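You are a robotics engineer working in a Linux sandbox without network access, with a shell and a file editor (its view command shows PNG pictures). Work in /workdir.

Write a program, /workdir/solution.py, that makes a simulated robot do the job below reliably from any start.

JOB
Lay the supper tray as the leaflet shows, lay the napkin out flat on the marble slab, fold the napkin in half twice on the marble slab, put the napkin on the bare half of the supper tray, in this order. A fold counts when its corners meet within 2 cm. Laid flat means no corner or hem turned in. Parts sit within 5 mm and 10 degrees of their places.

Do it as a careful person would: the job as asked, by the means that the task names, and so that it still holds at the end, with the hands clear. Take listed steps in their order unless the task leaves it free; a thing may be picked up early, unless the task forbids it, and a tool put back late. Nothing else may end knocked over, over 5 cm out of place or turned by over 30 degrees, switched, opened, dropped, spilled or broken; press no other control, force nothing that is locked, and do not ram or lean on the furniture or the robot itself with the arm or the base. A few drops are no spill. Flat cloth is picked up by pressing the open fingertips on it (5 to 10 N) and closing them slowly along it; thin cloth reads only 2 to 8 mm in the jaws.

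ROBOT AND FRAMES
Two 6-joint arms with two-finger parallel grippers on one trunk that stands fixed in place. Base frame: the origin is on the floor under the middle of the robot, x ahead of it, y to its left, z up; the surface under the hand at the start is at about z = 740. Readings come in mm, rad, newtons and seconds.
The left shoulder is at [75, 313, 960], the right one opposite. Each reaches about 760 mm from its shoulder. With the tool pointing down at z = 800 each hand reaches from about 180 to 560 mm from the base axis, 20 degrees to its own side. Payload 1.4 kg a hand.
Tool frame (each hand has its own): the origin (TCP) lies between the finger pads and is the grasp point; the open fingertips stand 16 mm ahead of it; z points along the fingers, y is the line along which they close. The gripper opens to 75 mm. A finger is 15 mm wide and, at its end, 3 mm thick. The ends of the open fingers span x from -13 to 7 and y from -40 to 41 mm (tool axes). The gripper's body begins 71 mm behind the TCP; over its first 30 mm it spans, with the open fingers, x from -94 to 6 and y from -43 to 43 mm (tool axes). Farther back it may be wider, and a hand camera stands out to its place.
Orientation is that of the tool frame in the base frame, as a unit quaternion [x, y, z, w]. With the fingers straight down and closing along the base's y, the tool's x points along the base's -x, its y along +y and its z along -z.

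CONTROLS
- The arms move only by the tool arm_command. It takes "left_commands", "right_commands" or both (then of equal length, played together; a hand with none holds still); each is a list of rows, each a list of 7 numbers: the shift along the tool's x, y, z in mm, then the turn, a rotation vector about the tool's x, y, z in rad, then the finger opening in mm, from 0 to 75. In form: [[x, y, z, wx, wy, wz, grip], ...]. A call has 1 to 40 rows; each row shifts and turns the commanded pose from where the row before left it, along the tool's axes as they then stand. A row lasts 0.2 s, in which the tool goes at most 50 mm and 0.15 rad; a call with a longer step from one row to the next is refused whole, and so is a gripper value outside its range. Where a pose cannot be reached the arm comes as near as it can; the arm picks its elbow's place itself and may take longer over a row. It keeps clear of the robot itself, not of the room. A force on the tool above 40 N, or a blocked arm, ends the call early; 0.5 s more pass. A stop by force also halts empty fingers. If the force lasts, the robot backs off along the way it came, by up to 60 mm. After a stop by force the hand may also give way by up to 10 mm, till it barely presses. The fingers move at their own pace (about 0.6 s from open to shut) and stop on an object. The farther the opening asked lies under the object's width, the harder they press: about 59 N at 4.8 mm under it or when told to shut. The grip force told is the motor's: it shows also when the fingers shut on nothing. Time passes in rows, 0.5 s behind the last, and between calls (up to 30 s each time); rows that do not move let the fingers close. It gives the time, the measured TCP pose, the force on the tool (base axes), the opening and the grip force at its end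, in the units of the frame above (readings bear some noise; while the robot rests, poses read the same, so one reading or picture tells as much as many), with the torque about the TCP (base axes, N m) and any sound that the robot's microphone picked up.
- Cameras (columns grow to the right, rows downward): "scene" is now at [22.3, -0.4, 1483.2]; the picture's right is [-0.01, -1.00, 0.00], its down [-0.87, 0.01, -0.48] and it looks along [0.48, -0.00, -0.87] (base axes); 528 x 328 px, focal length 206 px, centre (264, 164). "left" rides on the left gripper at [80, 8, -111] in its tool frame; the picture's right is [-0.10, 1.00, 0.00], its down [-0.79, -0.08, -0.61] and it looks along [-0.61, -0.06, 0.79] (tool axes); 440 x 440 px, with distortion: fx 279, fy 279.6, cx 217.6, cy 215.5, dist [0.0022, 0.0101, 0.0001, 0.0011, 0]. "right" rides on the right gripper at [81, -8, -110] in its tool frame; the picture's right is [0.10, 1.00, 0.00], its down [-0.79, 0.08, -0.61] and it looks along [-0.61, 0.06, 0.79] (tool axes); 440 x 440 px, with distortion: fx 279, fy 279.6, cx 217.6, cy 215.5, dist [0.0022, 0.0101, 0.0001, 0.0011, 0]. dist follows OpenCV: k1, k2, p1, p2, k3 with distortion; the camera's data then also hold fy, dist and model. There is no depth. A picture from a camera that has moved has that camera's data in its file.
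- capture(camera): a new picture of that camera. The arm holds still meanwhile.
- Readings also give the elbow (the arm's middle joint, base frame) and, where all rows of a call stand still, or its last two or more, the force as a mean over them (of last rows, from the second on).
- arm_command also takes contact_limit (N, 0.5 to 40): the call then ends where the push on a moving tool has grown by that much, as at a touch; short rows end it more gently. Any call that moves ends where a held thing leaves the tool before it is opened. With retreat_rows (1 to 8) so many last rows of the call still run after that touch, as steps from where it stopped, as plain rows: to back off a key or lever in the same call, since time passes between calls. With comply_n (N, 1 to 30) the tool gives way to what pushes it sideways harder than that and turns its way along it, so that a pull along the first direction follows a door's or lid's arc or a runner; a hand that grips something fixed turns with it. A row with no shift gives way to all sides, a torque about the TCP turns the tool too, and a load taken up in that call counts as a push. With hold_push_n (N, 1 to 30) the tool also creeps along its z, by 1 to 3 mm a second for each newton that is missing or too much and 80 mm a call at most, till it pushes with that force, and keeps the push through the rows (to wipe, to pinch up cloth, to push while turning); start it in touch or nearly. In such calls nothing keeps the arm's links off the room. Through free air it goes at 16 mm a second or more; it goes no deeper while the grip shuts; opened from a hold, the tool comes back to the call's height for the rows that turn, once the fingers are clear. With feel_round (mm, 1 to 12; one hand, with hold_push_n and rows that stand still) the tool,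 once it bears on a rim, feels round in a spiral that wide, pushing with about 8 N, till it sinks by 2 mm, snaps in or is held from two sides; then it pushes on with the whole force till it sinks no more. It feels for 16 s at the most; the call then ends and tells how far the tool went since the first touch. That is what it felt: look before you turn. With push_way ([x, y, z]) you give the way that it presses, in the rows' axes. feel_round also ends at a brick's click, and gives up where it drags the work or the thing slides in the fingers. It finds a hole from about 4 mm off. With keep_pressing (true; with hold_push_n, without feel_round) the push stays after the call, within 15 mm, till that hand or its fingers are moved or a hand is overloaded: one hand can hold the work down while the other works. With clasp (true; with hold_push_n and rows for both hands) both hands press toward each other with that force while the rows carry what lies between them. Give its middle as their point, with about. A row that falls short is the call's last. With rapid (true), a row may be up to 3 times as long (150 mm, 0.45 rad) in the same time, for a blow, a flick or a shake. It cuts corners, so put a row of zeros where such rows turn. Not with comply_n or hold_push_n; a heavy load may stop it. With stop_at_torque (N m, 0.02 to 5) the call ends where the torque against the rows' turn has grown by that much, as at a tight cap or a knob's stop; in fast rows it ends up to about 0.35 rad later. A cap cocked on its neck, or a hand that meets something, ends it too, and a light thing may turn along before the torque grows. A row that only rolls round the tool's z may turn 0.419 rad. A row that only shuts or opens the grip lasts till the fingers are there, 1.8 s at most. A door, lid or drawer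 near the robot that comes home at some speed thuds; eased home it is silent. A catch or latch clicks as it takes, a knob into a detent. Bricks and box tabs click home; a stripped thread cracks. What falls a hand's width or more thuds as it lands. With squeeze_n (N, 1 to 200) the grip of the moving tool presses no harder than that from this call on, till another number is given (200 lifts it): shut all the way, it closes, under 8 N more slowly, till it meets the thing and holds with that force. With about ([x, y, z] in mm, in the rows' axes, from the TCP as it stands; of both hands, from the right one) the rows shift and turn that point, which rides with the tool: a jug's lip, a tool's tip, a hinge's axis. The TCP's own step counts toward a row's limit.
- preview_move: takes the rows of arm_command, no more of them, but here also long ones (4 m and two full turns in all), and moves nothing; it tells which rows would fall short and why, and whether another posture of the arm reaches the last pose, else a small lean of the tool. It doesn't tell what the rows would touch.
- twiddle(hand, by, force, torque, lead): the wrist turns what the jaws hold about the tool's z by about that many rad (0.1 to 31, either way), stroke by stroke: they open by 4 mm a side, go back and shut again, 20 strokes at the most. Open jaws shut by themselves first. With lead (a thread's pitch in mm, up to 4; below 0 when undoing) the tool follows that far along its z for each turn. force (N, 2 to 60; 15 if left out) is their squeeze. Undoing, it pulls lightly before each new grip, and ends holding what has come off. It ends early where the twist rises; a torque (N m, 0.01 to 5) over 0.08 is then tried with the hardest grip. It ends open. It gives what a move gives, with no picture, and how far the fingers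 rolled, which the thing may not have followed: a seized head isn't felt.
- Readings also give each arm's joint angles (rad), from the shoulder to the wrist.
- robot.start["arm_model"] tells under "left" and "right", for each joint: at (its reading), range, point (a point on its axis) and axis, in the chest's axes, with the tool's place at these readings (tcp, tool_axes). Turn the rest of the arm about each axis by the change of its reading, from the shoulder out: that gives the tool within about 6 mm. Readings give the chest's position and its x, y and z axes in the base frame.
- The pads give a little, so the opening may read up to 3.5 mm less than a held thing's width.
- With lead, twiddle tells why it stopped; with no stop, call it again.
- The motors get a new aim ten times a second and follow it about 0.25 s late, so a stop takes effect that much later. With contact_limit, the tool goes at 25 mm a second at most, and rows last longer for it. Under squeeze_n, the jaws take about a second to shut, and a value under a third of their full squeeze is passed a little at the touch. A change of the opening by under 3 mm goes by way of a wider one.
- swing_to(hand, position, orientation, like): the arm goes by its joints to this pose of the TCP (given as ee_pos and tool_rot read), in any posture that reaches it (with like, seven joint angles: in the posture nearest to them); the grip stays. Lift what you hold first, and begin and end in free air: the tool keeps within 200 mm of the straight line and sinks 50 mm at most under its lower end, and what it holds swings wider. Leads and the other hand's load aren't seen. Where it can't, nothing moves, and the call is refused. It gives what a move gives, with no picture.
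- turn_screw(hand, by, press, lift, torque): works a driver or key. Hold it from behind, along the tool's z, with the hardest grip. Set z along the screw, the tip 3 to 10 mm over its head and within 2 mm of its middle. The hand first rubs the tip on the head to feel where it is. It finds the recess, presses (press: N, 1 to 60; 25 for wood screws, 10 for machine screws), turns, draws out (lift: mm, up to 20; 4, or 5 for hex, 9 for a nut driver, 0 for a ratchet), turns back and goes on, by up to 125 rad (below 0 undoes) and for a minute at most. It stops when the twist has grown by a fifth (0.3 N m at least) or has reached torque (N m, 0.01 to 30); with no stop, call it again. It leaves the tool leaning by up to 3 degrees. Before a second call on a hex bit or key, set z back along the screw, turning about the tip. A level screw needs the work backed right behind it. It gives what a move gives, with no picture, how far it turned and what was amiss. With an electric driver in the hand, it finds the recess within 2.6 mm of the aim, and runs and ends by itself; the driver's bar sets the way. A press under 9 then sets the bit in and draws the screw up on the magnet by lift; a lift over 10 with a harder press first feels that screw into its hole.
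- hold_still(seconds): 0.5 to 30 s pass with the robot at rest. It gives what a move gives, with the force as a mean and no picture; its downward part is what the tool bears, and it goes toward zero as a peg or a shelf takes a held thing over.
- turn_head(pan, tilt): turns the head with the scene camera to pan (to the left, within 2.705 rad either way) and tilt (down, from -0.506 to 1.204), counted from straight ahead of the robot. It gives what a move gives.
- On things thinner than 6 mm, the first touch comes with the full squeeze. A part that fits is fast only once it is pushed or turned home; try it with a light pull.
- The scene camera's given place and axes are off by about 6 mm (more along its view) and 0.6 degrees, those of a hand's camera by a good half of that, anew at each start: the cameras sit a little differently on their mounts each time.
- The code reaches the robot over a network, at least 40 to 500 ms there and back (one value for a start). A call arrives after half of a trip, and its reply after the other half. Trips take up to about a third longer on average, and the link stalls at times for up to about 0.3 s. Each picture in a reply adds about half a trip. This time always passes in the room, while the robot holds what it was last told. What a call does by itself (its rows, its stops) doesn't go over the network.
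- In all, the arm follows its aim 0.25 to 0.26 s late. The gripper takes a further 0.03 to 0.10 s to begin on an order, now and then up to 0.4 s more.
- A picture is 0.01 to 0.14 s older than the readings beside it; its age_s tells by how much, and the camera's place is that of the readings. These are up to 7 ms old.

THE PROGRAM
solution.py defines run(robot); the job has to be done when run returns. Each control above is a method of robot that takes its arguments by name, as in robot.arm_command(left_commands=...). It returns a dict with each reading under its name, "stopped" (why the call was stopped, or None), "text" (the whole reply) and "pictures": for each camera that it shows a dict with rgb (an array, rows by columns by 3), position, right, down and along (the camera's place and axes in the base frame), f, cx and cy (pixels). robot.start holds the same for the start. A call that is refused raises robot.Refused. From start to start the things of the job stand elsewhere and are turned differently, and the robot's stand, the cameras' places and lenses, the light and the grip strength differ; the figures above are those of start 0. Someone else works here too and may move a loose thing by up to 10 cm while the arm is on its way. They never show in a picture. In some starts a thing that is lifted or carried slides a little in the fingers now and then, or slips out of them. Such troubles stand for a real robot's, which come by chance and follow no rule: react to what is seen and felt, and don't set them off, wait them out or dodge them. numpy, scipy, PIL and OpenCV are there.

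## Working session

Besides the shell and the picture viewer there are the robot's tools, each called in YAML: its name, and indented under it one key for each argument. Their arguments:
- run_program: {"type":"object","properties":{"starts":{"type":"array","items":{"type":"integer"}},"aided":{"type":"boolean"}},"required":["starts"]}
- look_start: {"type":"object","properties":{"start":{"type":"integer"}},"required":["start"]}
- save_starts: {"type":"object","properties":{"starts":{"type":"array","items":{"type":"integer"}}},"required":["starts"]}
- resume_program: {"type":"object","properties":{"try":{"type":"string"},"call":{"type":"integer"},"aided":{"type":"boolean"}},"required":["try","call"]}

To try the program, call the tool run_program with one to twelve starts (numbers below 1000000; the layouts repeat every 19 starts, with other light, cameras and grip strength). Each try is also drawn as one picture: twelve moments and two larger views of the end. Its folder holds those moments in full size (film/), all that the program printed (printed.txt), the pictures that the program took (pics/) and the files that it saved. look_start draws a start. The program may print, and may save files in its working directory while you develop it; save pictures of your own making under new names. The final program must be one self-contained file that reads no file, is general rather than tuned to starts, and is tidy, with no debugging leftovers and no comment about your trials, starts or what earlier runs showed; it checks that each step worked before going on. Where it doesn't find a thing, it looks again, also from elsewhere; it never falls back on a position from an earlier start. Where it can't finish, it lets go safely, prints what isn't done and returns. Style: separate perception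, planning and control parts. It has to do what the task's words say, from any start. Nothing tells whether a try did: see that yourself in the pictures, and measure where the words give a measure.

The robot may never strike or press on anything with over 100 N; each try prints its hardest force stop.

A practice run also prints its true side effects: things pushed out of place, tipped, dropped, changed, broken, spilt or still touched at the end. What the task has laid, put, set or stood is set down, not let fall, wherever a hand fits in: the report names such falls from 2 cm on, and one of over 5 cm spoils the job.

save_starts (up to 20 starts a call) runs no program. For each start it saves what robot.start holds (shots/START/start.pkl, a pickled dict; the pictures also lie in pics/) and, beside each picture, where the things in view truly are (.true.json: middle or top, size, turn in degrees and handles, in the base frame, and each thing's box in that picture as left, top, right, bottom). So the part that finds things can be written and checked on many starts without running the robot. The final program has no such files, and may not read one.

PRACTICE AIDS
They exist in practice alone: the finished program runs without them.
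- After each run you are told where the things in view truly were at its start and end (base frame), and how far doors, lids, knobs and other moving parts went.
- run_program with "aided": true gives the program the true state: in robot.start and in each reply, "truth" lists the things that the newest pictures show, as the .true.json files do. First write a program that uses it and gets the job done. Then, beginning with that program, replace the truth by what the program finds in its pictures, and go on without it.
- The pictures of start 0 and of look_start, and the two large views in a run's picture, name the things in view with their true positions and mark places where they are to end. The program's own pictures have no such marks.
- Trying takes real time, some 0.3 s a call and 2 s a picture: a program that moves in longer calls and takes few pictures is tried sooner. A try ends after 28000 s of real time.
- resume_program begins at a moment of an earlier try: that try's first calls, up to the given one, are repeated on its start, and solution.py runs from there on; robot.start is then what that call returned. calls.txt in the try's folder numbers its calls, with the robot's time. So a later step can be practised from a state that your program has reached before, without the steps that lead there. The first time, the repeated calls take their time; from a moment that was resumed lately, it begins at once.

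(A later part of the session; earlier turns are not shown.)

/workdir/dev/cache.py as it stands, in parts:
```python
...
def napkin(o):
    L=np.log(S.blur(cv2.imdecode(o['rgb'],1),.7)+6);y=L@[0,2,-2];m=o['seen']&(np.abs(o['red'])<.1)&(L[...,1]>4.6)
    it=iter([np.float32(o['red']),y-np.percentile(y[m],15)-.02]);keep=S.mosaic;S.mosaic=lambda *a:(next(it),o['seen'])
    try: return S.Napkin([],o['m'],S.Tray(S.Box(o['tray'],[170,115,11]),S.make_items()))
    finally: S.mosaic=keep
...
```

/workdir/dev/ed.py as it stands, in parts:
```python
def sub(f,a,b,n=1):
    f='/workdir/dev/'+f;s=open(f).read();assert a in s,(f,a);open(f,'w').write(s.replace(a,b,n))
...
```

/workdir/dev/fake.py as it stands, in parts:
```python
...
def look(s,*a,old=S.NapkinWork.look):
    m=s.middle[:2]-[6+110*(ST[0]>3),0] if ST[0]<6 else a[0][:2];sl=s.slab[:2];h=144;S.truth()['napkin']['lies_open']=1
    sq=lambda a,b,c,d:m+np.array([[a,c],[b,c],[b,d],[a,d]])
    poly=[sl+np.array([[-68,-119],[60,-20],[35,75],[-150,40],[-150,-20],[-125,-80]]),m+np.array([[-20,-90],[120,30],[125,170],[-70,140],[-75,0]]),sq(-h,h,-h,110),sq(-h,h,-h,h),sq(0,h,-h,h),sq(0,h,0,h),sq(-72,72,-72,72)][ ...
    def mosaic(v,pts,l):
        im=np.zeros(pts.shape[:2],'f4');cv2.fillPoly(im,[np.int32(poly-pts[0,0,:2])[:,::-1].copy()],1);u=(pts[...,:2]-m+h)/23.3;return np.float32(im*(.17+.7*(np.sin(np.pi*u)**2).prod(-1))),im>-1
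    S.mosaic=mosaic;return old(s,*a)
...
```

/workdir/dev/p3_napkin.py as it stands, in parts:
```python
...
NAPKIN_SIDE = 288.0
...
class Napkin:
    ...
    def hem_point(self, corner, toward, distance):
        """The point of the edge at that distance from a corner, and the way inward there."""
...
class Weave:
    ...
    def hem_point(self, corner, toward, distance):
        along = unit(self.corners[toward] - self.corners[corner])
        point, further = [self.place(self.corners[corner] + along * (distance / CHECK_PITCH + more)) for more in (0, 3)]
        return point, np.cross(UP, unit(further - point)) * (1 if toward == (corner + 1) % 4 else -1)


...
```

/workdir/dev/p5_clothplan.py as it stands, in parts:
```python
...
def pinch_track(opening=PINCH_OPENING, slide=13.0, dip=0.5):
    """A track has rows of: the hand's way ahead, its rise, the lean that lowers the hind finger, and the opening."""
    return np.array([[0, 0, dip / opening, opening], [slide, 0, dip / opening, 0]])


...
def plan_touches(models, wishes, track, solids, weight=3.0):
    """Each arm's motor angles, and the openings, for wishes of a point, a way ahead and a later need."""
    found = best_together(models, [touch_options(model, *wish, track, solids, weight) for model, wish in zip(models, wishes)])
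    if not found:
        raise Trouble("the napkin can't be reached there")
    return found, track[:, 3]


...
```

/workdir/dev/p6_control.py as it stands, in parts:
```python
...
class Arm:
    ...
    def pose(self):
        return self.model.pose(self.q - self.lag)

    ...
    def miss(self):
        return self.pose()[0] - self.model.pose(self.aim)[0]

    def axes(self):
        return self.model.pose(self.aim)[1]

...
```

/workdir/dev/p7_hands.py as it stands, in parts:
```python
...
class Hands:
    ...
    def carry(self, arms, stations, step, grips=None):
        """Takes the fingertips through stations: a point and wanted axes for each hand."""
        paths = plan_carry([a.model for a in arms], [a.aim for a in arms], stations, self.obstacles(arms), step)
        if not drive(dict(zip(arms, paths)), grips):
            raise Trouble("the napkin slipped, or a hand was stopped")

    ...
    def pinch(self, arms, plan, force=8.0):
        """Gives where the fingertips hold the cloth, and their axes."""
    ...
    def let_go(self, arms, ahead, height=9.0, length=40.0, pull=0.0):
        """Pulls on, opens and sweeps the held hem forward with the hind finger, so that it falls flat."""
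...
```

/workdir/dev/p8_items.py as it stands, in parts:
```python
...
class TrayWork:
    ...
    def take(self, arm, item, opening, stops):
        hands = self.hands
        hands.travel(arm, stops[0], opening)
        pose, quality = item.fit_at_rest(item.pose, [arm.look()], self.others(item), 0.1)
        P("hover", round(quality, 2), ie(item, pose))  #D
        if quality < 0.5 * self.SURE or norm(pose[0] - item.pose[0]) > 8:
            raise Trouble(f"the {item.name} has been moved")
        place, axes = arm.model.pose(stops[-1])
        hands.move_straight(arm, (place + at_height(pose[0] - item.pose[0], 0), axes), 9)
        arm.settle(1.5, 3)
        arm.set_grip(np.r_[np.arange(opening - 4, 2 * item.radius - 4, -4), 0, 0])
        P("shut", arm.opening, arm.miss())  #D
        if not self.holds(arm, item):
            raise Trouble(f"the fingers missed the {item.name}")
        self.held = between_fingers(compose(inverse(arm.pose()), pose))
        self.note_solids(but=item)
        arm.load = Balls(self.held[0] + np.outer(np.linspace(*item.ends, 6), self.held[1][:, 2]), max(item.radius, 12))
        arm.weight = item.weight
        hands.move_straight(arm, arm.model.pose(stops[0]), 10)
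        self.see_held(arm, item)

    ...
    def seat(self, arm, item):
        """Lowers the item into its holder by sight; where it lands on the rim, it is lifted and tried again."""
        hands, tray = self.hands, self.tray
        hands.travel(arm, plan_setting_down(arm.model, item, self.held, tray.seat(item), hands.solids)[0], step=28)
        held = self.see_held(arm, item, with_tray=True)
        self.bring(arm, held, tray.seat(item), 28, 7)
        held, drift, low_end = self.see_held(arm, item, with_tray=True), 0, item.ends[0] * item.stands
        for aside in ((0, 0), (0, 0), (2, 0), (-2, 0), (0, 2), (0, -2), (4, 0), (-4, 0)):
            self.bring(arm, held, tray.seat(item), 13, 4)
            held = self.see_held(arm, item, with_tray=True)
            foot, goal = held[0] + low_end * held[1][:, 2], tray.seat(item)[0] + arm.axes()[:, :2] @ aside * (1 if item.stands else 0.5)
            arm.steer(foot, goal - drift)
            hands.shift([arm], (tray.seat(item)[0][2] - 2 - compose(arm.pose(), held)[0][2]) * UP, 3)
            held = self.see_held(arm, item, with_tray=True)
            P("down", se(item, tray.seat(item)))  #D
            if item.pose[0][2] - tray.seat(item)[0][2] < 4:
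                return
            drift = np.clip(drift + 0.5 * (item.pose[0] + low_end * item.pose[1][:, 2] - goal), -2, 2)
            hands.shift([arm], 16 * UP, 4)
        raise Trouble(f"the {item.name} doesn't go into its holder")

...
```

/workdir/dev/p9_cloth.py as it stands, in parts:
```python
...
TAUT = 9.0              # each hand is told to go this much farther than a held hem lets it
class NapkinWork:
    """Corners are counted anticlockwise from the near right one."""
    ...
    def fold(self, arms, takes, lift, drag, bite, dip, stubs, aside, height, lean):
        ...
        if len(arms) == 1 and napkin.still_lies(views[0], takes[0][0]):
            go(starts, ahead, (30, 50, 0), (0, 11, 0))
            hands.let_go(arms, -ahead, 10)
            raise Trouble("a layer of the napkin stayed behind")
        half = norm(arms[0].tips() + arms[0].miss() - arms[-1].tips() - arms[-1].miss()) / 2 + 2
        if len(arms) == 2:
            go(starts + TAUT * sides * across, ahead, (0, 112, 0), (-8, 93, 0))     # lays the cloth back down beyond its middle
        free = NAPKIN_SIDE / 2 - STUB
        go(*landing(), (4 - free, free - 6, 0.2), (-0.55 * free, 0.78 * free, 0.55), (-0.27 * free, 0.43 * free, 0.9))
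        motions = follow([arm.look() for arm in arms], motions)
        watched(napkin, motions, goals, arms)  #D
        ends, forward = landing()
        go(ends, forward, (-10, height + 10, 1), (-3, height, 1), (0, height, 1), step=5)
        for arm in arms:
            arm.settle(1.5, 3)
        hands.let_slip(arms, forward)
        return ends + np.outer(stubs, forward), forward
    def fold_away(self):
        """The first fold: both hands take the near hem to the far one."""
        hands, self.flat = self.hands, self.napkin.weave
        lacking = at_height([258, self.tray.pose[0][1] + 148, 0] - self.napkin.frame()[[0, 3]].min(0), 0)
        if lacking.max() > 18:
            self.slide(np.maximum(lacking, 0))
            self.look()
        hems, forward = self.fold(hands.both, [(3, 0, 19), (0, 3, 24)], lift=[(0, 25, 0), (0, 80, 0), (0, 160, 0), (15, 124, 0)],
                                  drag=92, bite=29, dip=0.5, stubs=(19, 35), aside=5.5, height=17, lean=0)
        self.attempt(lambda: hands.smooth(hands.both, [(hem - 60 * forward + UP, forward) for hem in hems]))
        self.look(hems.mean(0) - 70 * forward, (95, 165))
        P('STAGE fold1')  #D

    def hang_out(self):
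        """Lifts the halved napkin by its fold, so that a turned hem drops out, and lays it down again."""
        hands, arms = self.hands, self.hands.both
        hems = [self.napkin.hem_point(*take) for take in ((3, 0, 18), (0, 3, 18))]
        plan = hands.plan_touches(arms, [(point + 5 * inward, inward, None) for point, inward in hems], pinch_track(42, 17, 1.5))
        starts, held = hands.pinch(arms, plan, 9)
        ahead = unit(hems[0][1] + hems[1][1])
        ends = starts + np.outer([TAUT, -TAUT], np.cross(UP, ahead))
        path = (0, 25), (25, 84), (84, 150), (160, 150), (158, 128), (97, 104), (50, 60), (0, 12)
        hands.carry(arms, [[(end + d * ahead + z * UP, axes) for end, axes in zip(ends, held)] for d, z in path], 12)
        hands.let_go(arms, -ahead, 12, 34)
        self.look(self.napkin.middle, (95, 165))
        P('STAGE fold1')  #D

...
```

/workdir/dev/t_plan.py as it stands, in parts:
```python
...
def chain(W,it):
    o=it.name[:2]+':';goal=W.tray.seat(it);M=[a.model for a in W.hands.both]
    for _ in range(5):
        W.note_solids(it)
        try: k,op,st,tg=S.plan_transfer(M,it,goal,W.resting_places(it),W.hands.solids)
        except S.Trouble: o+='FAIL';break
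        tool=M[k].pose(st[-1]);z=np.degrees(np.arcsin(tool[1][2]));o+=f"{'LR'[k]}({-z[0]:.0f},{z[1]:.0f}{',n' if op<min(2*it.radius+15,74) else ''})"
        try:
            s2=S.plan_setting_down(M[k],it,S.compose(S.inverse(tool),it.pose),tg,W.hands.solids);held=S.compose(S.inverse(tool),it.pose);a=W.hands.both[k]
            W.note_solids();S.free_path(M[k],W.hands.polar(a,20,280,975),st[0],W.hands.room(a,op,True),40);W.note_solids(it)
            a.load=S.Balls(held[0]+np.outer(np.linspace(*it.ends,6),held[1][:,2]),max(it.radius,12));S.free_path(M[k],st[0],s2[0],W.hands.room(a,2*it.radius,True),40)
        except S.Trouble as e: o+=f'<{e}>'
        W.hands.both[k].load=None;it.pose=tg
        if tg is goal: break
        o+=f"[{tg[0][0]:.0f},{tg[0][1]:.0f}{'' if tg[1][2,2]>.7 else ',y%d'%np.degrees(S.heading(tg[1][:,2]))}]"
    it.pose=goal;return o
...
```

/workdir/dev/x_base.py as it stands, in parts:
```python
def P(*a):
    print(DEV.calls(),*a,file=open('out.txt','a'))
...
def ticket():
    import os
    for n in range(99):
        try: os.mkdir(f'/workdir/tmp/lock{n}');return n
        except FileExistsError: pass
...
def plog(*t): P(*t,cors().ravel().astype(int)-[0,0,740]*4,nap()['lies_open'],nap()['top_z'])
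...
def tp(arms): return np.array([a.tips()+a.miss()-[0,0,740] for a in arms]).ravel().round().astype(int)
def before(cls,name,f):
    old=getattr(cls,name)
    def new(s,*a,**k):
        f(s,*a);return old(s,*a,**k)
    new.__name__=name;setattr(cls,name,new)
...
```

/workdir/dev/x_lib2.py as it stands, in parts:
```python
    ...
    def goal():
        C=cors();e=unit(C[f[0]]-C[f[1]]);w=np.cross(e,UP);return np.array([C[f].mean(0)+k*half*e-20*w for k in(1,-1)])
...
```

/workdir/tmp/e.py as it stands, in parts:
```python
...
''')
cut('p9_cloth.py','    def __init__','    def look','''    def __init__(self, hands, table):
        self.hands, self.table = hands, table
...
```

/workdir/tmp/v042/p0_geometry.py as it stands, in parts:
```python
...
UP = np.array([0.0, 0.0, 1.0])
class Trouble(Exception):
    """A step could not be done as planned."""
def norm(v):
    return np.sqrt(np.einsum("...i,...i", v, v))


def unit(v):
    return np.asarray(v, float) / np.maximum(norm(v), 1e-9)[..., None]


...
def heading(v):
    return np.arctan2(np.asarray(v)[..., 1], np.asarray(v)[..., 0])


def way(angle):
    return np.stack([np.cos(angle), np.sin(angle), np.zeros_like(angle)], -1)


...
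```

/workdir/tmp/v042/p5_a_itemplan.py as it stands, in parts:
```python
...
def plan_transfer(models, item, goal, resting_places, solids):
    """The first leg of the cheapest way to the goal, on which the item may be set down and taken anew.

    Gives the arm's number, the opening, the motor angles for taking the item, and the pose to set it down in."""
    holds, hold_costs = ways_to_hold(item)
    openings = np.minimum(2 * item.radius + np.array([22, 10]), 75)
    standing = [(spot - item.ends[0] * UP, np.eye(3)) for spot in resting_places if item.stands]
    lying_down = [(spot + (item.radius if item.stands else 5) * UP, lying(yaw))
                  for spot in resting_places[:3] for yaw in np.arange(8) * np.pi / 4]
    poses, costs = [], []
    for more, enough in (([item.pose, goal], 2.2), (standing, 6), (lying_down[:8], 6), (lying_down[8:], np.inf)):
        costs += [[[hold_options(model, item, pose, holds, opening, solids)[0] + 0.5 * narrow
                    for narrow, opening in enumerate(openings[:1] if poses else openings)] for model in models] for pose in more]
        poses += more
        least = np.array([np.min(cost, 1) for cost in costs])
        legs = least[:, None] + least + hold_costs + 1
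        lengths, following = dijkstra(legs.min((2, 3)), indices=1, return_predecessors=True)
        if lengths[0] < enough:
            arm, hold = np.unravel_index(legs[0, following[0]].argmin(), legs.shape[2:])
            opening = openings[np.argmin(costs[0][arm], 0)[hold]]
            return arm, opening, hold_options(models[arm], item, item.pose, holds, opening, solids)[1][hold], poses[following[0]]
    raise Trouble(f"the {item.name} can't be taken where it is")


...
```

```bash
cd /workdir/dev && cat ed.py && python3 - <<'E'
from ed import *
sub('p5_a_itemplan.py','''        legs = least[:, None] + least + hold_costs + 1
''','''        legs = least[:, None] + least + hold_costs + 1
        tipped = np.array([pose[1][2, 2] < goal[1][2, 2] - 0.3 for pose in poses])
        legs[1, tipped] = legs[tipped, 1] = legs[1, tipped] + 3.5      # held from the side, the camera hardly sees the holder
''')
sub('p8_items.py','''norm(pose[0] - item.pose[0]) > 8:
            raise Trouble(f"the {item.name} has been moved")''','''norm(pose[0] - item.pose[0]) > 16 or pose[1][:, 2] @ item.pose[1][:, 2] < 0.97:
            raise Trouble(f"the {item.name} has been moved")''')
sub('p8_items.py','''        for aside in ((0, 0), (0, 0), (2, 0), (-2, 0), (0, 2), (0, -2), (4, 0), (-4, 0)):''','''        doubt = way(heading(arm.axes()[:, 0])) if item.stands else 0.4 * arm.axes()[:, 1]
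        for aside in (0, 0, 2, -2, 4, -4, 6, -6):''')
sub('p8_items.py','''tray.seat(item)[0] + arm.axes()[:, :2] @ aside * (1 if item.stands else 0.5)''','''tray.seat(item)[0] + aside * doubt''')
sub('p8_items.py','''            if item.pose[0][2] - tray.seat(item)[0][2] < 4:
''','''            miss = item.pose[0] - tray.seat(item)[0]
            if miss[2] < 4 and norm(miss[:2]) < 9:
''')
sub('p9_cloth.py','''    def hang_out(self):''','''    def fold_hanging(self):
        """The first fold: both hands pinch up the napkin's middle line, let it hang in halves and lay it down."""
        hands, arms, self.flat = self.hands, self.hands.both, self.napkin.weave
        hems = [self.napkin.hem_point(*side, NAPKIN_SIDE / 2 + 1) for side in ((3, 2), (0, 1))]
        points = [point + 14 * inward for point, inward in hems]
        ahead = np.cross(unit(points[0] - points[1]), UP)
        wishes = [(point, ahead, (point + 30 * ahead + 100 * UP, heading(ahead), 0.5)) for point in points]
        starts, held = hands.pinch(arms, hands.plan_touches(arms, wishes, pinch_track(self.V['open'], 0, 0)), 9)
        [arm.look() for arm in arms]  #D
        ends = starts + np.outer([TAUT, -TAUT], np.cross(UP, ahead))
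        for path in ((0, 25), (0, 84), (30, 140), (88, 140)), ((85, 128), (10, 110)), ((-45, 80), (-96, 12)):
            hands.carry(arms, [[(end + d * ahead + z * UP, axes) for end, axes in zip(ends, held)] for d, z in path], 12)
            [arm.look() for arm in arms], plog('hung', tp(arms))  #D
        hands.let_go(arms, -ahead, 12, 34)
        self.look(self.napkin.middle - 48 * ahead, (95, 165))
        P('STAGE fold1')  #D

    def hang_out(self):''')
sub('p9_cloth.py','[(3, 0, 19), (0, 3, 24)]','[(3, 0, 19), (0, 3, 13)]')
sub('p9_cloth.py','(4 - free, free - 6, 0.2)','(4 - free, free - 7 * len(arms), 0.2)')
E
cat > x_full.py <<'E'

n=ticket()
NapkinWork.V=dict(bite=39,open=(60,68)[n//2%2])
if n%2==0: NapkinWork.fold_away=NapkinWork.fold_hanging
def _no_redo(s,steps=()):
    if steps: raise Trouble('no redo')
before(NapkinWork,'lay_flat',_no_redo)
before(TrayWork,'lay_all',lambda s:P('variant',n))
E
cat fake.py | cut -c1-200; sed -i 's/W.resting_places(it),/W.resting_places(it,it.pose[0]),/' t_plan.py; (time python3 t_plan.py 2 3 9 11 12 14 15) 2>&1 | tail -12
```

```text
def sub(f,a,b,n=1):
    f='/workdir/dev/'+f;s=open(f).read();assert a in s,(f,a);open(f,'w').write(s.replace(a,b,n))
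def cut(f,a,b,new):
    f='/workdir/dev/'+f;s=open(f).read();i=s.index(a);j=s.index(b,i) if b else len(s);open(f,'w').write(s[:i]+new+s[j:])
# kinematic stand-in for dry runs of the planning code
import sys,pickle,json,glob,numpy as np,os
sys.path.insert(0,'/workdir');import solution as S
from scipy.spatial.transform import Rotation
class Fake:
    class Refused(Exception):pass
    def __init__(s,n):
        s.start=pickle.load(open(f'/workdir/shots/{n}/start.pkl','rb'))
        s.start['truth']=sum([json.load(open(f))['things'] for f in glob.glob(f'/workdir/shots/{n}/pics/*.true.json')],[])
        s.k={h:S.Kinematics(s.start,h) for h in('left','right')};s.p={h:s.k[h].pose(s.k[h].at) for h in s.k};s.r=dict(s.start);s.t=0
    def rep(s):
        for h in s.k: s.r[h+'_joint angles']=np.insert(s.k[h].solve(*s.p[h]),2,0)
        return dict(s.r,pictures={})
    def swing_to(s,hand,position,orientation,like=None): s.p[hand]=np.array(position),Rotation.from_quat(orientation).as_matrix();return s.rep()
    def arm_command(s,**kw):
        for h in s.k:
            for r in kw.get(h+'_commands',[]):
                p,R=s.p[h];s.p[h]=p+R@r[:3],R@S.turn(r[3:6]);s.r[h+'_opening']=max(r[6],2.5*(p[2]<770 or s.r[h+'_opening']==2.5))
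        return s.rep()
    def capture(s,camera): return s.start
    def hold_still(s,seconds): return s.rep()
S.Calibration.solve=lambda s:0;S.Calibration.add=lambda s,v:0
import cv2
ST=[0]
S.Napkin.shortfall=lambda s,*a,o=S.Napkin.shortfall:(np.random.uniform(0,22),*o(s,*a)[1:])
S.Napkin.still_lies=lambda *a:False
S.NapkinWork.V=dict(bite=39)
for nm in('draw_out','spread','fold','move_to_tray'): S.after(S.NapkinWork,nm,lambda *a:ST.__setitem__(0,ST[0]+1))
S.Napkin.motion=lambda s,v,a,R,t,*x:(R,t)
def survey(H):
    T=S.truth();t=np.array(T['supper tray']['centre']);tb=H.table=S.Table.__new__(S.Table);B=S.Box
    tb.tray=B(t,[170,115,11]);tb.slab=B(t+[15,330,-12],[200,200,0]);tb.board=B(T['serving board']['centre'],[135,80,5]);tb.leaflet=B(t+[330,330,120],[148,210,1],S.about([0,1,0],-1.1));tb.wall=B(t+[0,1
    return tb,[]
S.survey=survey
def look(s,*a,old=S.NapkinWork.look):
    m=s.middle[:2]-[6+110*(ST[0]>3),0] if ST[0]<6 else a[0][:2];sl=s.slab[:2];h=144;S.truth()['napkin']['lies_open']=1
    sq=lambda a,b,c,d:m+np.array([[a,c],[b,c],[b,d],[a,d]])
    poly=[sl+np.array([[-68,-119],[60,-20],[35,75],[-150,40],[-150,-20],[-125,-80]]),m+np.array([[-20,-90],[120,30],[125,170],[-70,140],[-75,0]]),sq(-h,h,-h,110),sq(-h,h,-h,h),sq(0,h,-h,h),sq(0,h,0,h)
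    def mosaic(v,pts,l):
        im=np.zeros(pts.shape[:2],'f4');cv2.fillPoly(im,[np.int32(poly-pts[0,0,:2])[:,::-1].copy()],1);u=(pts[...,:2]-m+h)/23.3;return np.float32(im*(.17+.7*(np.sin(np.pi*u)**2).prod(-1))),im>-1
    S.mosaic=mosaic;return old(s,*a)
S.NapkinWork.look=look
os.chdir('/workdir/tmp')
for n in sys.argv[1:]:
    ST[0]=int(os.environ.get('ST',0));open('out.txt','w');F=Fake(int(n));F.start['time_s']=9*ST[0];S.run(F);t=open('out.txt').read();print(n,[l.split(')] [')[0].replace('1.5, ','').replace('pinch ',''
os.system('rm -rf /workdir/tmp/lock*')
  File "/workdir/dev/t_plan.py", line 34, in <module>
    W=world(n);t0=time.time();print(n,*[chain(W,it) for it in W.items],round(time.time()-t0),flush=True)
                                        ~~~~~^^^^^^
  File "/workdir/dev/t_plan.py", line 19, in chain
    W.note_solids(it)
    ~~~~~~~~~~~~~^^^^
  File "S", line 1817, in note_solids
AttributeError: 'types.SimpleNamespace' object has no attribute 'solids'

real	0m0.448s
user	0m0.572s
sys	0m0.055s
```

```bash
cd /workdir && ls dev && cat b.sh && cat dev/x_full.py && cat dev/x_cloth.py && wc -l dev/p*.py
```

```text
ba.py
bundle.py
cache.py
devlog.py
ed.py
f1.py
fake.py
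fake2.py
fit.py
fit2.py
fl.py
fr.py
g.sh
kin0.py
lag.py
land.py
lays.py
lg.py
ov.py
oz.py
p0_geometry.py
p1_views.py
p2_things.py
p3_napkin.py
p4_planning.py
p5_a_itemplan.py
p5_clothplan.py
p6_control.py
p7_hands.py
p8_items.py
p9_cloth.py
p9z_job.py
pv.py
pz.py
reg.py
reg2.py
rel.py
resid.py
sets.py
st.py
stiff.py
stops.py
sv.py
t_drag.py
t_elev.py
t_even.py
t_f1.py
t_f2.py
t_fan.py
t_find.py
t_gap.py
t_hang.py
t_hold.py
t_items.py
t_m.py
t_m2.py
t_m3.py
t_mot.py
t_mot2.py
t_on.py
t_p2.py
t_p3.py
t_plan.py
t_plan2.py
t_prof.py
t_rot.py
t_rw.py
t_seat.py
t_st.py
t_table.py
t_top.py
t_top2.py
t_top3.py
t_tr.py
t_tr2.py
t_tr3.py
t_tray.py
t_tray2.py
t_ver.py
t_ver2.py
t_w.py
t_y.py
t_y2.py
vw.py
wp.py
wq.py
x_base.py
x_cal.py
x_close.py
x_cloth.py
x_clothlib.py
x_f2.py
x_full.py
x_hang.py
x_items.py
x_lib2.py
x_meas.py
x_pin.py
x_prev.py
x_shuf.py
cd /workdir/dev; cat p[0-9]*.py x_base.py "$@" devlog.py > ../solution.py; python3 -m py_compile ../solution.py; date
rm -rf /workdir/tmp/lock*

n=ticket()
NapkinWork.V=dict(bite=39,open=(60,68)[n//2%2])
if n%2==0: NapkinWork.fold_away=NapkinWork.fold_hanging
def _no_redo(s,steps=()):
    if steps: raise Trouble('no redo')
before(NapkinWork,'lay_flat',_no_redo)
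before(TrayWork,'lay_all',lambda s:P('variant',n))

def run(robot):
    H,W=setup(robot);P('variant',n);W.lay_flat();W.fold_twice();W.put_on(W.tray);quiet(H)
   284 dev/p0_geometry.py
   271 dev/p1_views.py
   325 dev/p2_things.py
   227 dev/p3_napkin.py
   127 dev/p4_planning.py
    91 dev/p5_a_itemplan.py
   110 dev/p5_clothplan.py
   178 dev/p6_control.py
   178 dev/p7_hands.py
   244 dev/p8_items.py
   358 dev/p9_cloth.py
    57 dev/p9z_job.py
    14 dev/pv.py
    21 dev/pz.py
  2485 total
```

```bash
cd /workdir && cat dev/p9_cloth.py
```

```text
# ======================================================================================
# The job: the napkin
# ======================================================================================

STUB = 30.0             # this much of a pinched hem stands between the fingers
TAUT = 9.0              # each hand is told to go this much farther than a held hem lets it


class NapkinWork:
    """Corners are counted anticlockwise from the near right one."""

    def __init__(self, hands, table, tray):
        self.hands, self.slab, self.tray = hands, table.slab.middle, tray
        self.turned, self.mishaps = False, 0
        board_edge = table.board.middle[1] - np.abs(table.board.axes[1]) @ table.board.half
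        left = min(self.slab[1] + 15, self.slab[1] / 2 + 112, board_edge - 160)
        self.middle = at_height([max(402, self.slab[0] - 42), max(left, self.slab[1] - 45)], TABLE_Z)

    def look(self, middle=None, half=(165, 165)):
        """Looks where the napkin should be; if it isn't all there, looks again where it is seen."""
        hands, middle = self.hands, self.middle if middle is None else middle
        for _ in range(2):
            hands.park(hands.right)
            points = middle + np.array(combinations(*np.outer(half, np.linspace(-1, 1, 7)), [0])).T
            views = hands.look_at(hands.left, points, 130 + 1.45 * max(half), 0)
            self.views = views  #D
            try:
                self.napkin = Napkin(views, middle, self.tray)
                if self.napkin.all_seen:
                    break
            except Trouble:
                middle = at_height(self.slab - [0, 110, 0], TABLE_Z)
                self.napkin = Napkin(hands.look_over(middle - [220, 380, 0], middle + [220, 380, 0]), middle, self.tray, 420)
            P('AGAIN', self.napkin.middle - middle)  #D
            middle = at_height(self.napkin.middle, middle[2])
        return self.napkin

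    def plan_hems(self, takes, laters, bite=28.0, dip=0.5):
        """Pinches for the left hand or for both. A take is a corner, its neighbour, and the distance from the corner.

        The inner finger comes down a bite from the hem; after a mishap the pinch is varied."""
        bite, dip, further = np.array([bite, dip, 0]) + [(0, 0, 0), (0, 0, 4), (4, -1, 8), (-3, 1.5, 0)][self.mishaps % 4]
        hems = [self.napkin.hem_point(corner, toward, distance + further) for corner, toward, distance in takes]
        wishes = [(point + (bite / 2 - 6) * inward, inward, later) for (point, inward), later in zip(hems, laters)]
        return self.hands.plan_touches(self.hands.both[:len(takes)], wishes, pinch_track(bite + 12, bite / 2 - 1, dip))

    def lay_down(self, arm):
        hands, closing = self.hands, way(heading(arm.axes()[:, 1]))
        outward = closing * np.sign(closing @ (arm.tips() - self.napkin.middle))
        if arm.tips()[2] > TABLE_Z + 60:
            outward = unit([-1, 0.7 if arm is hands.left else -0.7, 0])
            hands.park(hands.other(arm))
            hands.carry([arm], [[(self.middle + d * outward + z * UP, arm.axes())] for d, z in ((-60, 240), (130, 12))], 20)
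        hands.let_go([arm], outward)

    def put_down(self):
        """After a mishap: a hand that still holds cloth lays it down, and both hands rise."""
        for arm in sorted(self.hands.both, key=Arm.holds):
            if arm.holds():
                with suppress(Trouble):
                    self.lay_down(arm)
            if arm.holds() or arm.tips()[2] < TABLE_Z + 65:
                arm.set_grip([15, 30, 45])
                with suppress(Trouble):
                    self.hands.shift([arm], 55 * UP, 12)

    def draw_out(self):
        """Pulls the crumpled napkin by its far left part, so that two corners lie apart and within reach."""
        hands, arms, napkin = self.hands, [self.hands.left], self.napkin
        inward = unit(napkin.middle - napkin.corners[2])
        point = napkin.corners[2] + 30 * inward
        hands.pinch(arms, hands.plan_touches(arms, [(point, inward, None)], pinch_track(50, 1, 0), 1))
        pull = self.middle + [70, 112, 0] - point
        hands.glide(arms, [0.1 * pull + 20 * UP, 0.95 * pull + 20 * UP, pull], 15)
        hands.glide(arms, [30 * UP, 80 * UP], 10, [15, 30, 45])

    def plan_spread(self, first, second, insets):
        chord = wrap(heading(self.napkin.corners[first] - self.napkin.corners[second]) - np.pi / 2)
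        takes = [(first, second, insets[0]), (second, first, insets[1])]
        inwards = np.array([heading(self.napkin.hem_point(*take)[1]) for take in takes])
        turns = -chord - wrap(inwards - chord, np.pi)
        laters = [(self.middle + [-120, y, 0], angle, 0) for y, angle in zip((110, -110), inwards + turns)]
        return self.plan_hems(takes, laters), turns, NAPKIN_SIDE - sum(insets)

    def spread(self):
        """Lifts the napkin by two corners, lets it hang with a taut hem and lays it down toward the robot."""
        hands, arms, middle = self.hands, self.hands.both, self.middle
        plan, turns, width = self.choose_spread()
        starts, held = hands.pinch(arms, plan)
        between, centre = starts[0] - starts[1], starts.mean(0)
        chord, half = wrap(heading(between) - np.pi / 2), norm(between) / 2 + 4

        def station(point, share=1.0):
            across = half * way((1 - share) * chord + np.pi / 2)
            return [(point + side * across, about(UP, share * turned) @ axes) for side, turned, axes in zip((1, -1), turns, held)]

        above, hang = at_height(centre + 70 * unit(self.napkin.middle - centre), 880), middle + [80, 0, 300]
        hands.carry(arms, [station(above, 0), station(at_height((above + middle) / 2, 980), 0.4),
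                           station(middle + [20, 0, 290], 0.8), station(hang)], 25)
        while (arms[1].miss() - arms[0].miss())[1] / 2 < TAUT - 2 and half < width / 2 + TAUT:
            half = min(half + 8, width / 2 + TAUT)
            hands.carry(arms, [station(hang)], 6)
        path = [(168, 295), (166, 266), (105, 242), (22, 158), (-58, 78), (-122, 10)]
        hands.carry(arms, [station(middle + [x, 0, z]) for x, z in path], 15)
        hands.let_go(arms, way(np.pi), length=37)
        self.turned = self.napkin.area > 0.6 * NAPKIN_SIDE ** 2

    def turn_hem_out(self):
        """Both hands scoop the near hem outward, where it has fallen back over the cloth."""
        hems = [self.napkin.hem_point(*take) for take in ((3, 0, 40), (0, 3, 40))]
        depths = np.clip((NAPKIN_SIDE - self.napkin.sides()[[2, 0]]) / 2 + 24, 36, 50)
        self.hands.smooth(self.hands.both, [(point + depth * inward, -inward) for (point, inward), depth in zip(hems, depths)], SCOOP)

    def stroke(self, point, outward, *manner):
        """Strokes with the nearer hand, or with the other if that one can't."""
        for arm in self.hands.nearer_first(point):
            try:
                self.hands.park(self.hands.other(arm))
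                return self.hands.smooth([arm], [(point, outward)], *manner)
            except Trouble as trouble:
                P("TROUBLE stroke", trouble)  #D
                self.put_down()

    def iron_corner(self, corner, dent):
        (point, first), (_, second) = [self.napkin.hem_point(corner, (corner + side) % 4, 0) for side in (1, -1)]
        inward = unit(first + second)
        self.stroke(point + max(48, 1.6 * dent + 12) * inward, -inward)

    def iron_corners(self):
        for corner, dent in enumerate(self.napkin.dents()[0]):
            if dent > 12:
                self.iron_corner(corner, dent)

    def lay_flat(self, steps=()):
        steps, self.turned = list(steps), False
        for _ in range(14):
            napkin = self.look()
            right, far, left, near = napkin.sides() / NAPKIN_SIDE
            if self.turned and napkin.is_spread() and steps[-2:] != [self.iron_corners] * 2:
                if napkin.dents()[0].max() < (20 if steps[-1] == self.iron_corners else 12):
                    return
                steps.append(self.iron_corners)
            elif self.mishaps and norm(napkin.middle - self.middle) > 70 / self.mishaps and steps[-1] != self.centre:
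                steps.append(self.centre)
            elif not steps or napkin.area < 0.6 * NAPKIN_SIDE ** 2 and steps[-3:] == [self.spread] * 3:
                steps.append(self.draw_out)
            elif min(far, near) > 0.92 and 0.76 < min(right, left) < 0.93 and steps[-2:] != [self.turn_hem_out] * 2:
                steps.append(self.turn_hem_out)
            else:
                steps.append(self.spread)
            P("STEP", steps[-1].__name__)  #D
            self.attempt(steps[-1])
        raise Trouble("the napkin doesn't lie flat")

    def slide(self, shift):
        """Presses both fingertips on the napkin's leading side and draws it along."""
        napkin, ahead = self.napkin, unit(shift)
        point = napkin.middle + 0.55 * min(((napkin.hull - napkin.middle) @ ahead).max(), 160) * ahead
        P('SLIDE', shift)  #D
        self.hands.smooth([self.hands.left], [(point, ahead)], np.array([[0, 0, 0, 50], [norm(shift), 0, 0, 50]]))

    def centre(self):
        self.slide(self.middle - self.napkin.middle)

    def attempt(self, step):
        try:
            step()
            self.mishaps = 0
        except Trouble as trouble:
            P("TROUBLE", trouble, [a.stopped for a in self.hands.both])  #D
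            self.mishaps += 1
            self.put_down()
        return not self.mishaps

    def choose_spread(self):
        napkin = self.napkin
        crumpled = napkin.area < 0.6 * NAPKIN_SIDE ** 2
        for first, second in [(3, 0), (1, 0), (0, 1)] if crumpled else [(1, 0), (0, 1), (3, 0)]:
            try:
                return self.plan_spread(first, second, (32, 12) if crumpled else (12, 12))
            except Trouble:
                continue
        raise Trouble("no two corners are within reach")

    def fold(self, arms, takes, lift, drag, bite, dip, stubs, aside, height, lean):
        """Takes an edge over to the opposite one, and follows that one if it slides meanwhile."""
        hands, napkin = self.hands, self.napkin
        sources, goals = np.swapaxes([napkin.counterparts(*take) for take in takes], 0, 1)
        ahead = unit((goals - sources).sum(0))
        across, sides = np.cross(UP, ahead), np.linspace(1, -1, len(arms))[:, None] * (len(arms) - 1)
        laters = [(goal - (drag + 20) * ahead + 20 * UP, heading(ahead), 2) for goal in goals]
        starts, held = hands.pinch(arms, self.plan_hems(takes, laters, bite, dip))
        if max(arm.opening for arm in arms) > 5.5:
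            raise Trouble("the cloth is wedged between the fingertips")
        if len(arms) == 1 and arms[0].opening < 1.85 and self.mishaps < 2:
            raise Trouble("the fingers hold one layer only")
        held = [about(UP, wrap(heading(ahead) - heading(axes[:, 1]), np.pi)) @ axes for axes in held]
        aside += (starts + [arm.miss() for arm in arms] - sources).mean(0) @ across
        P('ASIDE', round(aside, 1), round(bite))  #D

        def go(ends, forward, *path, step=10):
            hands.carry(arms, [[(end + d * forward + z * UP, about(np.cross(UP, forward), share * lean) @ axes)
                                for end, axes in zip(ends, held)] for d, z, share in path], step)

        def follow(views, known):
            return [napkin.motion([view], ahead, *motion) for view, motion in zip(views, known)]

        def landing():
            ends = np.array([spin @ goal + shift for goal, (spin, shift) in zip(goals, motions)])
            leftward = unit(ends[0] - ends[-1] + motions[0][0] @ across)
            forward = np.cross(leftward, UP)
            return ends.mean(0) + (sides * half + aside) * leftward - np.outer(stubs, forward), forward

        go(starts + TAUT * sides * across, ahead, *lift)
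        views = [arm.look() for arm in arms]
        motions = follow(views, [napkin.motion(views, ahead, np.eye(3), -drag * ahead, 7.5 + drag / 2.4)] * len(arms))
        watched(napkin, motions, goals, arms)  #D
        if len(arms) == 1 and napkin.still_lies(views[0], takes[0][0]):
            go(starts, ahead, (30, 50, 0), (0, 11, 0))
            hands.let_go(arms, -ahead, 10)
            raise Trouble("a layer of the napkin stayed behind")
        half = norm(arms[0].tips() + arms[0].miss() - arms[-1].tips() - arms[-1].miss()) / 2 + 2
        if len(arms) == 2:
            go(starts + TAUT * sides * across, ahead, (0, 112, 0), (-8, 93, 0))     # lays the cloth back down beyond its middle
        free = NAPKIN_SIDE / 2 - STUB
        go(*landing(), (4 - free, free - 7 * len(arms), 0.2), (-0.55 * free, 0.78 * free, 0.55), (-0.27 * free, 0.43 * free, 0.9))
        motions = follow([arm.look() for arm in arms], motions)
        watched(napkin, motions, goals, arms)  #D
        ends, forward = landing()
        go(ends, forward, (-10, height + 10, 1), (-3, height, 1), (0, height, 1), step=5)
        for arm in arms:
            arm.settle(1.5, 3)
        hands.let_slip(arms, forward)
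        return ends + np.outer(stubs, forward), forward

    def fold_away(self):
        """The first fold: both hands take the near hem to the far one."""
        hands, self.flat = self.hands, self.napkin.weave
        lacking = at_height([258, self.tray.pose[0][1] + 148, 0] - self.napkin.frame()[[0, 3]].min(0), 0)
        if lacking.max() > 18:
            self.slide(np.maximum(lacking, 0))
            self.look()
        hems, forward = self.fold(hands.both, [(3, 0, 19), (0, 3, 13)], lift=[(0, 25, 0), (0, 80, 0), (0, 160, 0), (15, 124, 0)],
                                  drag=92, bite=29, dip=0.5, stubs=(19, 35), aside=5.5, height=17, lean=0)
        self.attempt(lambda: hands.smooth(hands.both, [(hem - 60 * forward + UP, forward) for hem in hems]))
        self.look(hems.mean(0) - 70 * forward, (95, 165))
        P('STAGE fold1')  #D

    def fold_hanging(self):
        """The first fold: both hands pinch up the napkin's middle line, let it hang in halves and lay it down."""
        hands, arms, self.flat = self.hands, self.hands.both, self.napkin.weave
        hems = [self.napkin.hem_point(*side, NAPKIN_SIDE / 2 + 1) for side in ((3, 2), (0, 1))]
        points = [point + 14 * inward for point, inward in hems]
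        ahead = np.cross(unit(points[0] - points[1]), UP)
        wishes = [(point, ahead, (point + 30 * ahead + 100 * UP, heading(ahead), 0.5)) for point in points]
        starts, held = hands.pinch(arms, hands.plan_touches(arms, wishes, pinch_track(self.V['open'], 0, 0)), 9)
        [arm.look() for arm in arms]  #D
        ends = starts + np.outer([TAUT, -TAUT], np.cross(UP, ahead))
        for path in ((0, 25), (0, 84), (30, 140), (88, 140)), ((85, 128), (10, 110)), ((-45, 80), (-96, 12)):
            hands.carry(arms, [[(end + d * ahead + z * UP, axes) for end, axes in zip(ends, held)] for d, z in path], 12)
            [arm.look() for arm in arms], plog('hung', tp(arms))  #D
        hands.let_go(arms, -ahead, 12, 34)
        self.look(self.napkin.middle - 48 * ahead, (95, 165))
        P('STAGE fold1')  #D

    def hang_out(self):
        """Lifts the halved napkin by its fold, so that a turned hem drops out, and lays it down again."""
        hands, arms = self.hands, self.hands.both
        hems = [self.napkin.hem_point(*take) for take in ((3, 0, 18), (0, 3, 18))]
        plan = hands.plan_touches(arms, [(point + 5 * inward, inward, None) for point, inward in hems], pinch_track(42, 17, 1.5))
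        starts, held = hands.pinch(arms, plan, 9)
        ahead = unit(hems[0][1] + hems[1][1])
        ends = starts + np.outer([TAUT, -TAUT], np.cross(UP, ahead))
        path = (0, 25), (25, 84), (84, 150), (160, 150), (158, 128), (97, 104), (50, 60), (0, 12)
        hands.carry(arms, [[(end + d * ahead + z * UP, axes) for end, axes in zip(ends, held)] for d, z in path], 12)
        hands.let_go(arms, -ahead, 12, 34)
        self.look(self.napkin.middle, (95, 165))
        P('STAGE fold1')  #D

    def fold_leftward(self):
        """The second fold: the left hand takes both layers of the right edge to the left one."""
        right, _, left, _ = self.napkin.sides()
        bite = self.V['bite']  #D
        (hem,), forward = self.fold([self.hands.left], [(0, 1, min(right, left + 8) - 61)], lift=[(0, 25, 0), (30, 62, 0), (80, 85, 0)],
                                    drag=9, bite=bite, dip=2, stubs=(bite - 2.5,), aside=-4.5, height=25, lean=1.1)
        self.look(hem - 70 * forward, (95, 95))
        P('STAGE fold2')  #D
        self.iron_open_corner()

    def iron_open_corner(self):
        napkin = self.napkin
        point, inward = napkin.hem_point(2, 3, 25)
        outward = unit(0.6 * np.cross(UP, inward) - inward)
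        for distance in (115, 55) if napkin.evenness(2, 65, 85) < 0.27 else (60,):
            self.stroke(point - distance * outward + 2 * UP, outward)
        self.look(napkin.middle + 15 * outward, (95, 95))
        P('STAGE ironed', self.napkin.is_folded(2))  #D

    def even_up(self):
        """Works the top layer outward where it stays short of the lower ones."""
        for _ in range(3):
            gap, point, inward = max((self.napkin.shortfall(toward, self.flat) for toward in (1, 3)), key=lambda found: found[0])
            if not 13 < gap < 45:
                break
            plog('even', round(gap), np.round(inward[:2]))  #D
            self.stroke(point + (gap + 11 - min(gap, 18) / 2) * inward + UP, -inward, shuffle_track(min(gap, 18)), 9)
            self.look(self.napkin.middle, (95, 95))
            P('STAGE even')  #D

    def move_to_tray(self):
        """Takes the folded napkin by its closed corner and draws it over the tray's rim."""
        hands, arms, frame, bare = self.hands, [self.hands.left], self.napkin.frame(), self.tray.point([-58, 5, 0])
        inward, ahead = unit(frame[2] - frame[0]), way(-0.75 * np.pi)
        wish = frame[0] + 13 * inward, inward, (bare, heading(-ahead), 0)
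        (start,), (held,) = hands.pinch(arms, hands.plan_touches(arms, [wish], pinch_track(48, 24, 2), 10))
        held = about(UP, wrap(heading(-ahead) - heading(inward))) @ held
        goal = at_height(bare + 73 * ahead, TABLE_Z)
        bend = goal - 70 * ahead + 46 * UP
        for point in [start + [0, -20, 40], bend + [0, 120, 0], bend, goal + 20 * UP]:
            if point[1] < start[1] or point[2] < TABLE_Z + 30:
                hands.carry(arms, [[(point, held)]], 12)
                plog('carried', tp(arms))  #D
        hands.let_go(arms, ahead, 19, 30)

    def fold_twice(self):
        steps = []
        for _ in range(12):
            napkin = self.napkin
            if napkin.is_folded(2):
                return self.even_up()
            if napkin.is_spread():
                steps.append(self.fold_away)
            elif napkin.misshape(1) < 45:
                even = napkin.is_folded(1) or steps.count(self.hang_out) > 1
                steps.append(self.fold_leftward if even else self.hang_out)
            elif napkin.area > 0.4 * NAPKIN_SIDE ** 2:
                self.lay_flat([self.fold_away])
                continue
            elif steps.count(self.iron_open_corner) < 2:
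                steps.append(self.iron_open_corner)
            else:
                break
            if not self.attempt(steps[-1]):
                self.look(napkin.middle)
        raise Trouble("the napkin's corners don't meet")

    def put_on(self, tray):
        self.tray, bare = tray, tray.point([-64, 0, TRAY_FLOOR])
        self.look(self.napkin.middle, (95, 95))
        for _ in range(4):
            moved = self.attempt(self.move_to_tray)
            napkin = self.look(bare if moved else self.napkin.middle, (95, 95))
            P('STAGE tray', napkin.middle - bare, napkin.sides())  #D
            if np.abs(napkin.middle - bare)[:2].max() < 30:
                return
        raise Trouble("the napkin isn't on the tray's bare half")
```

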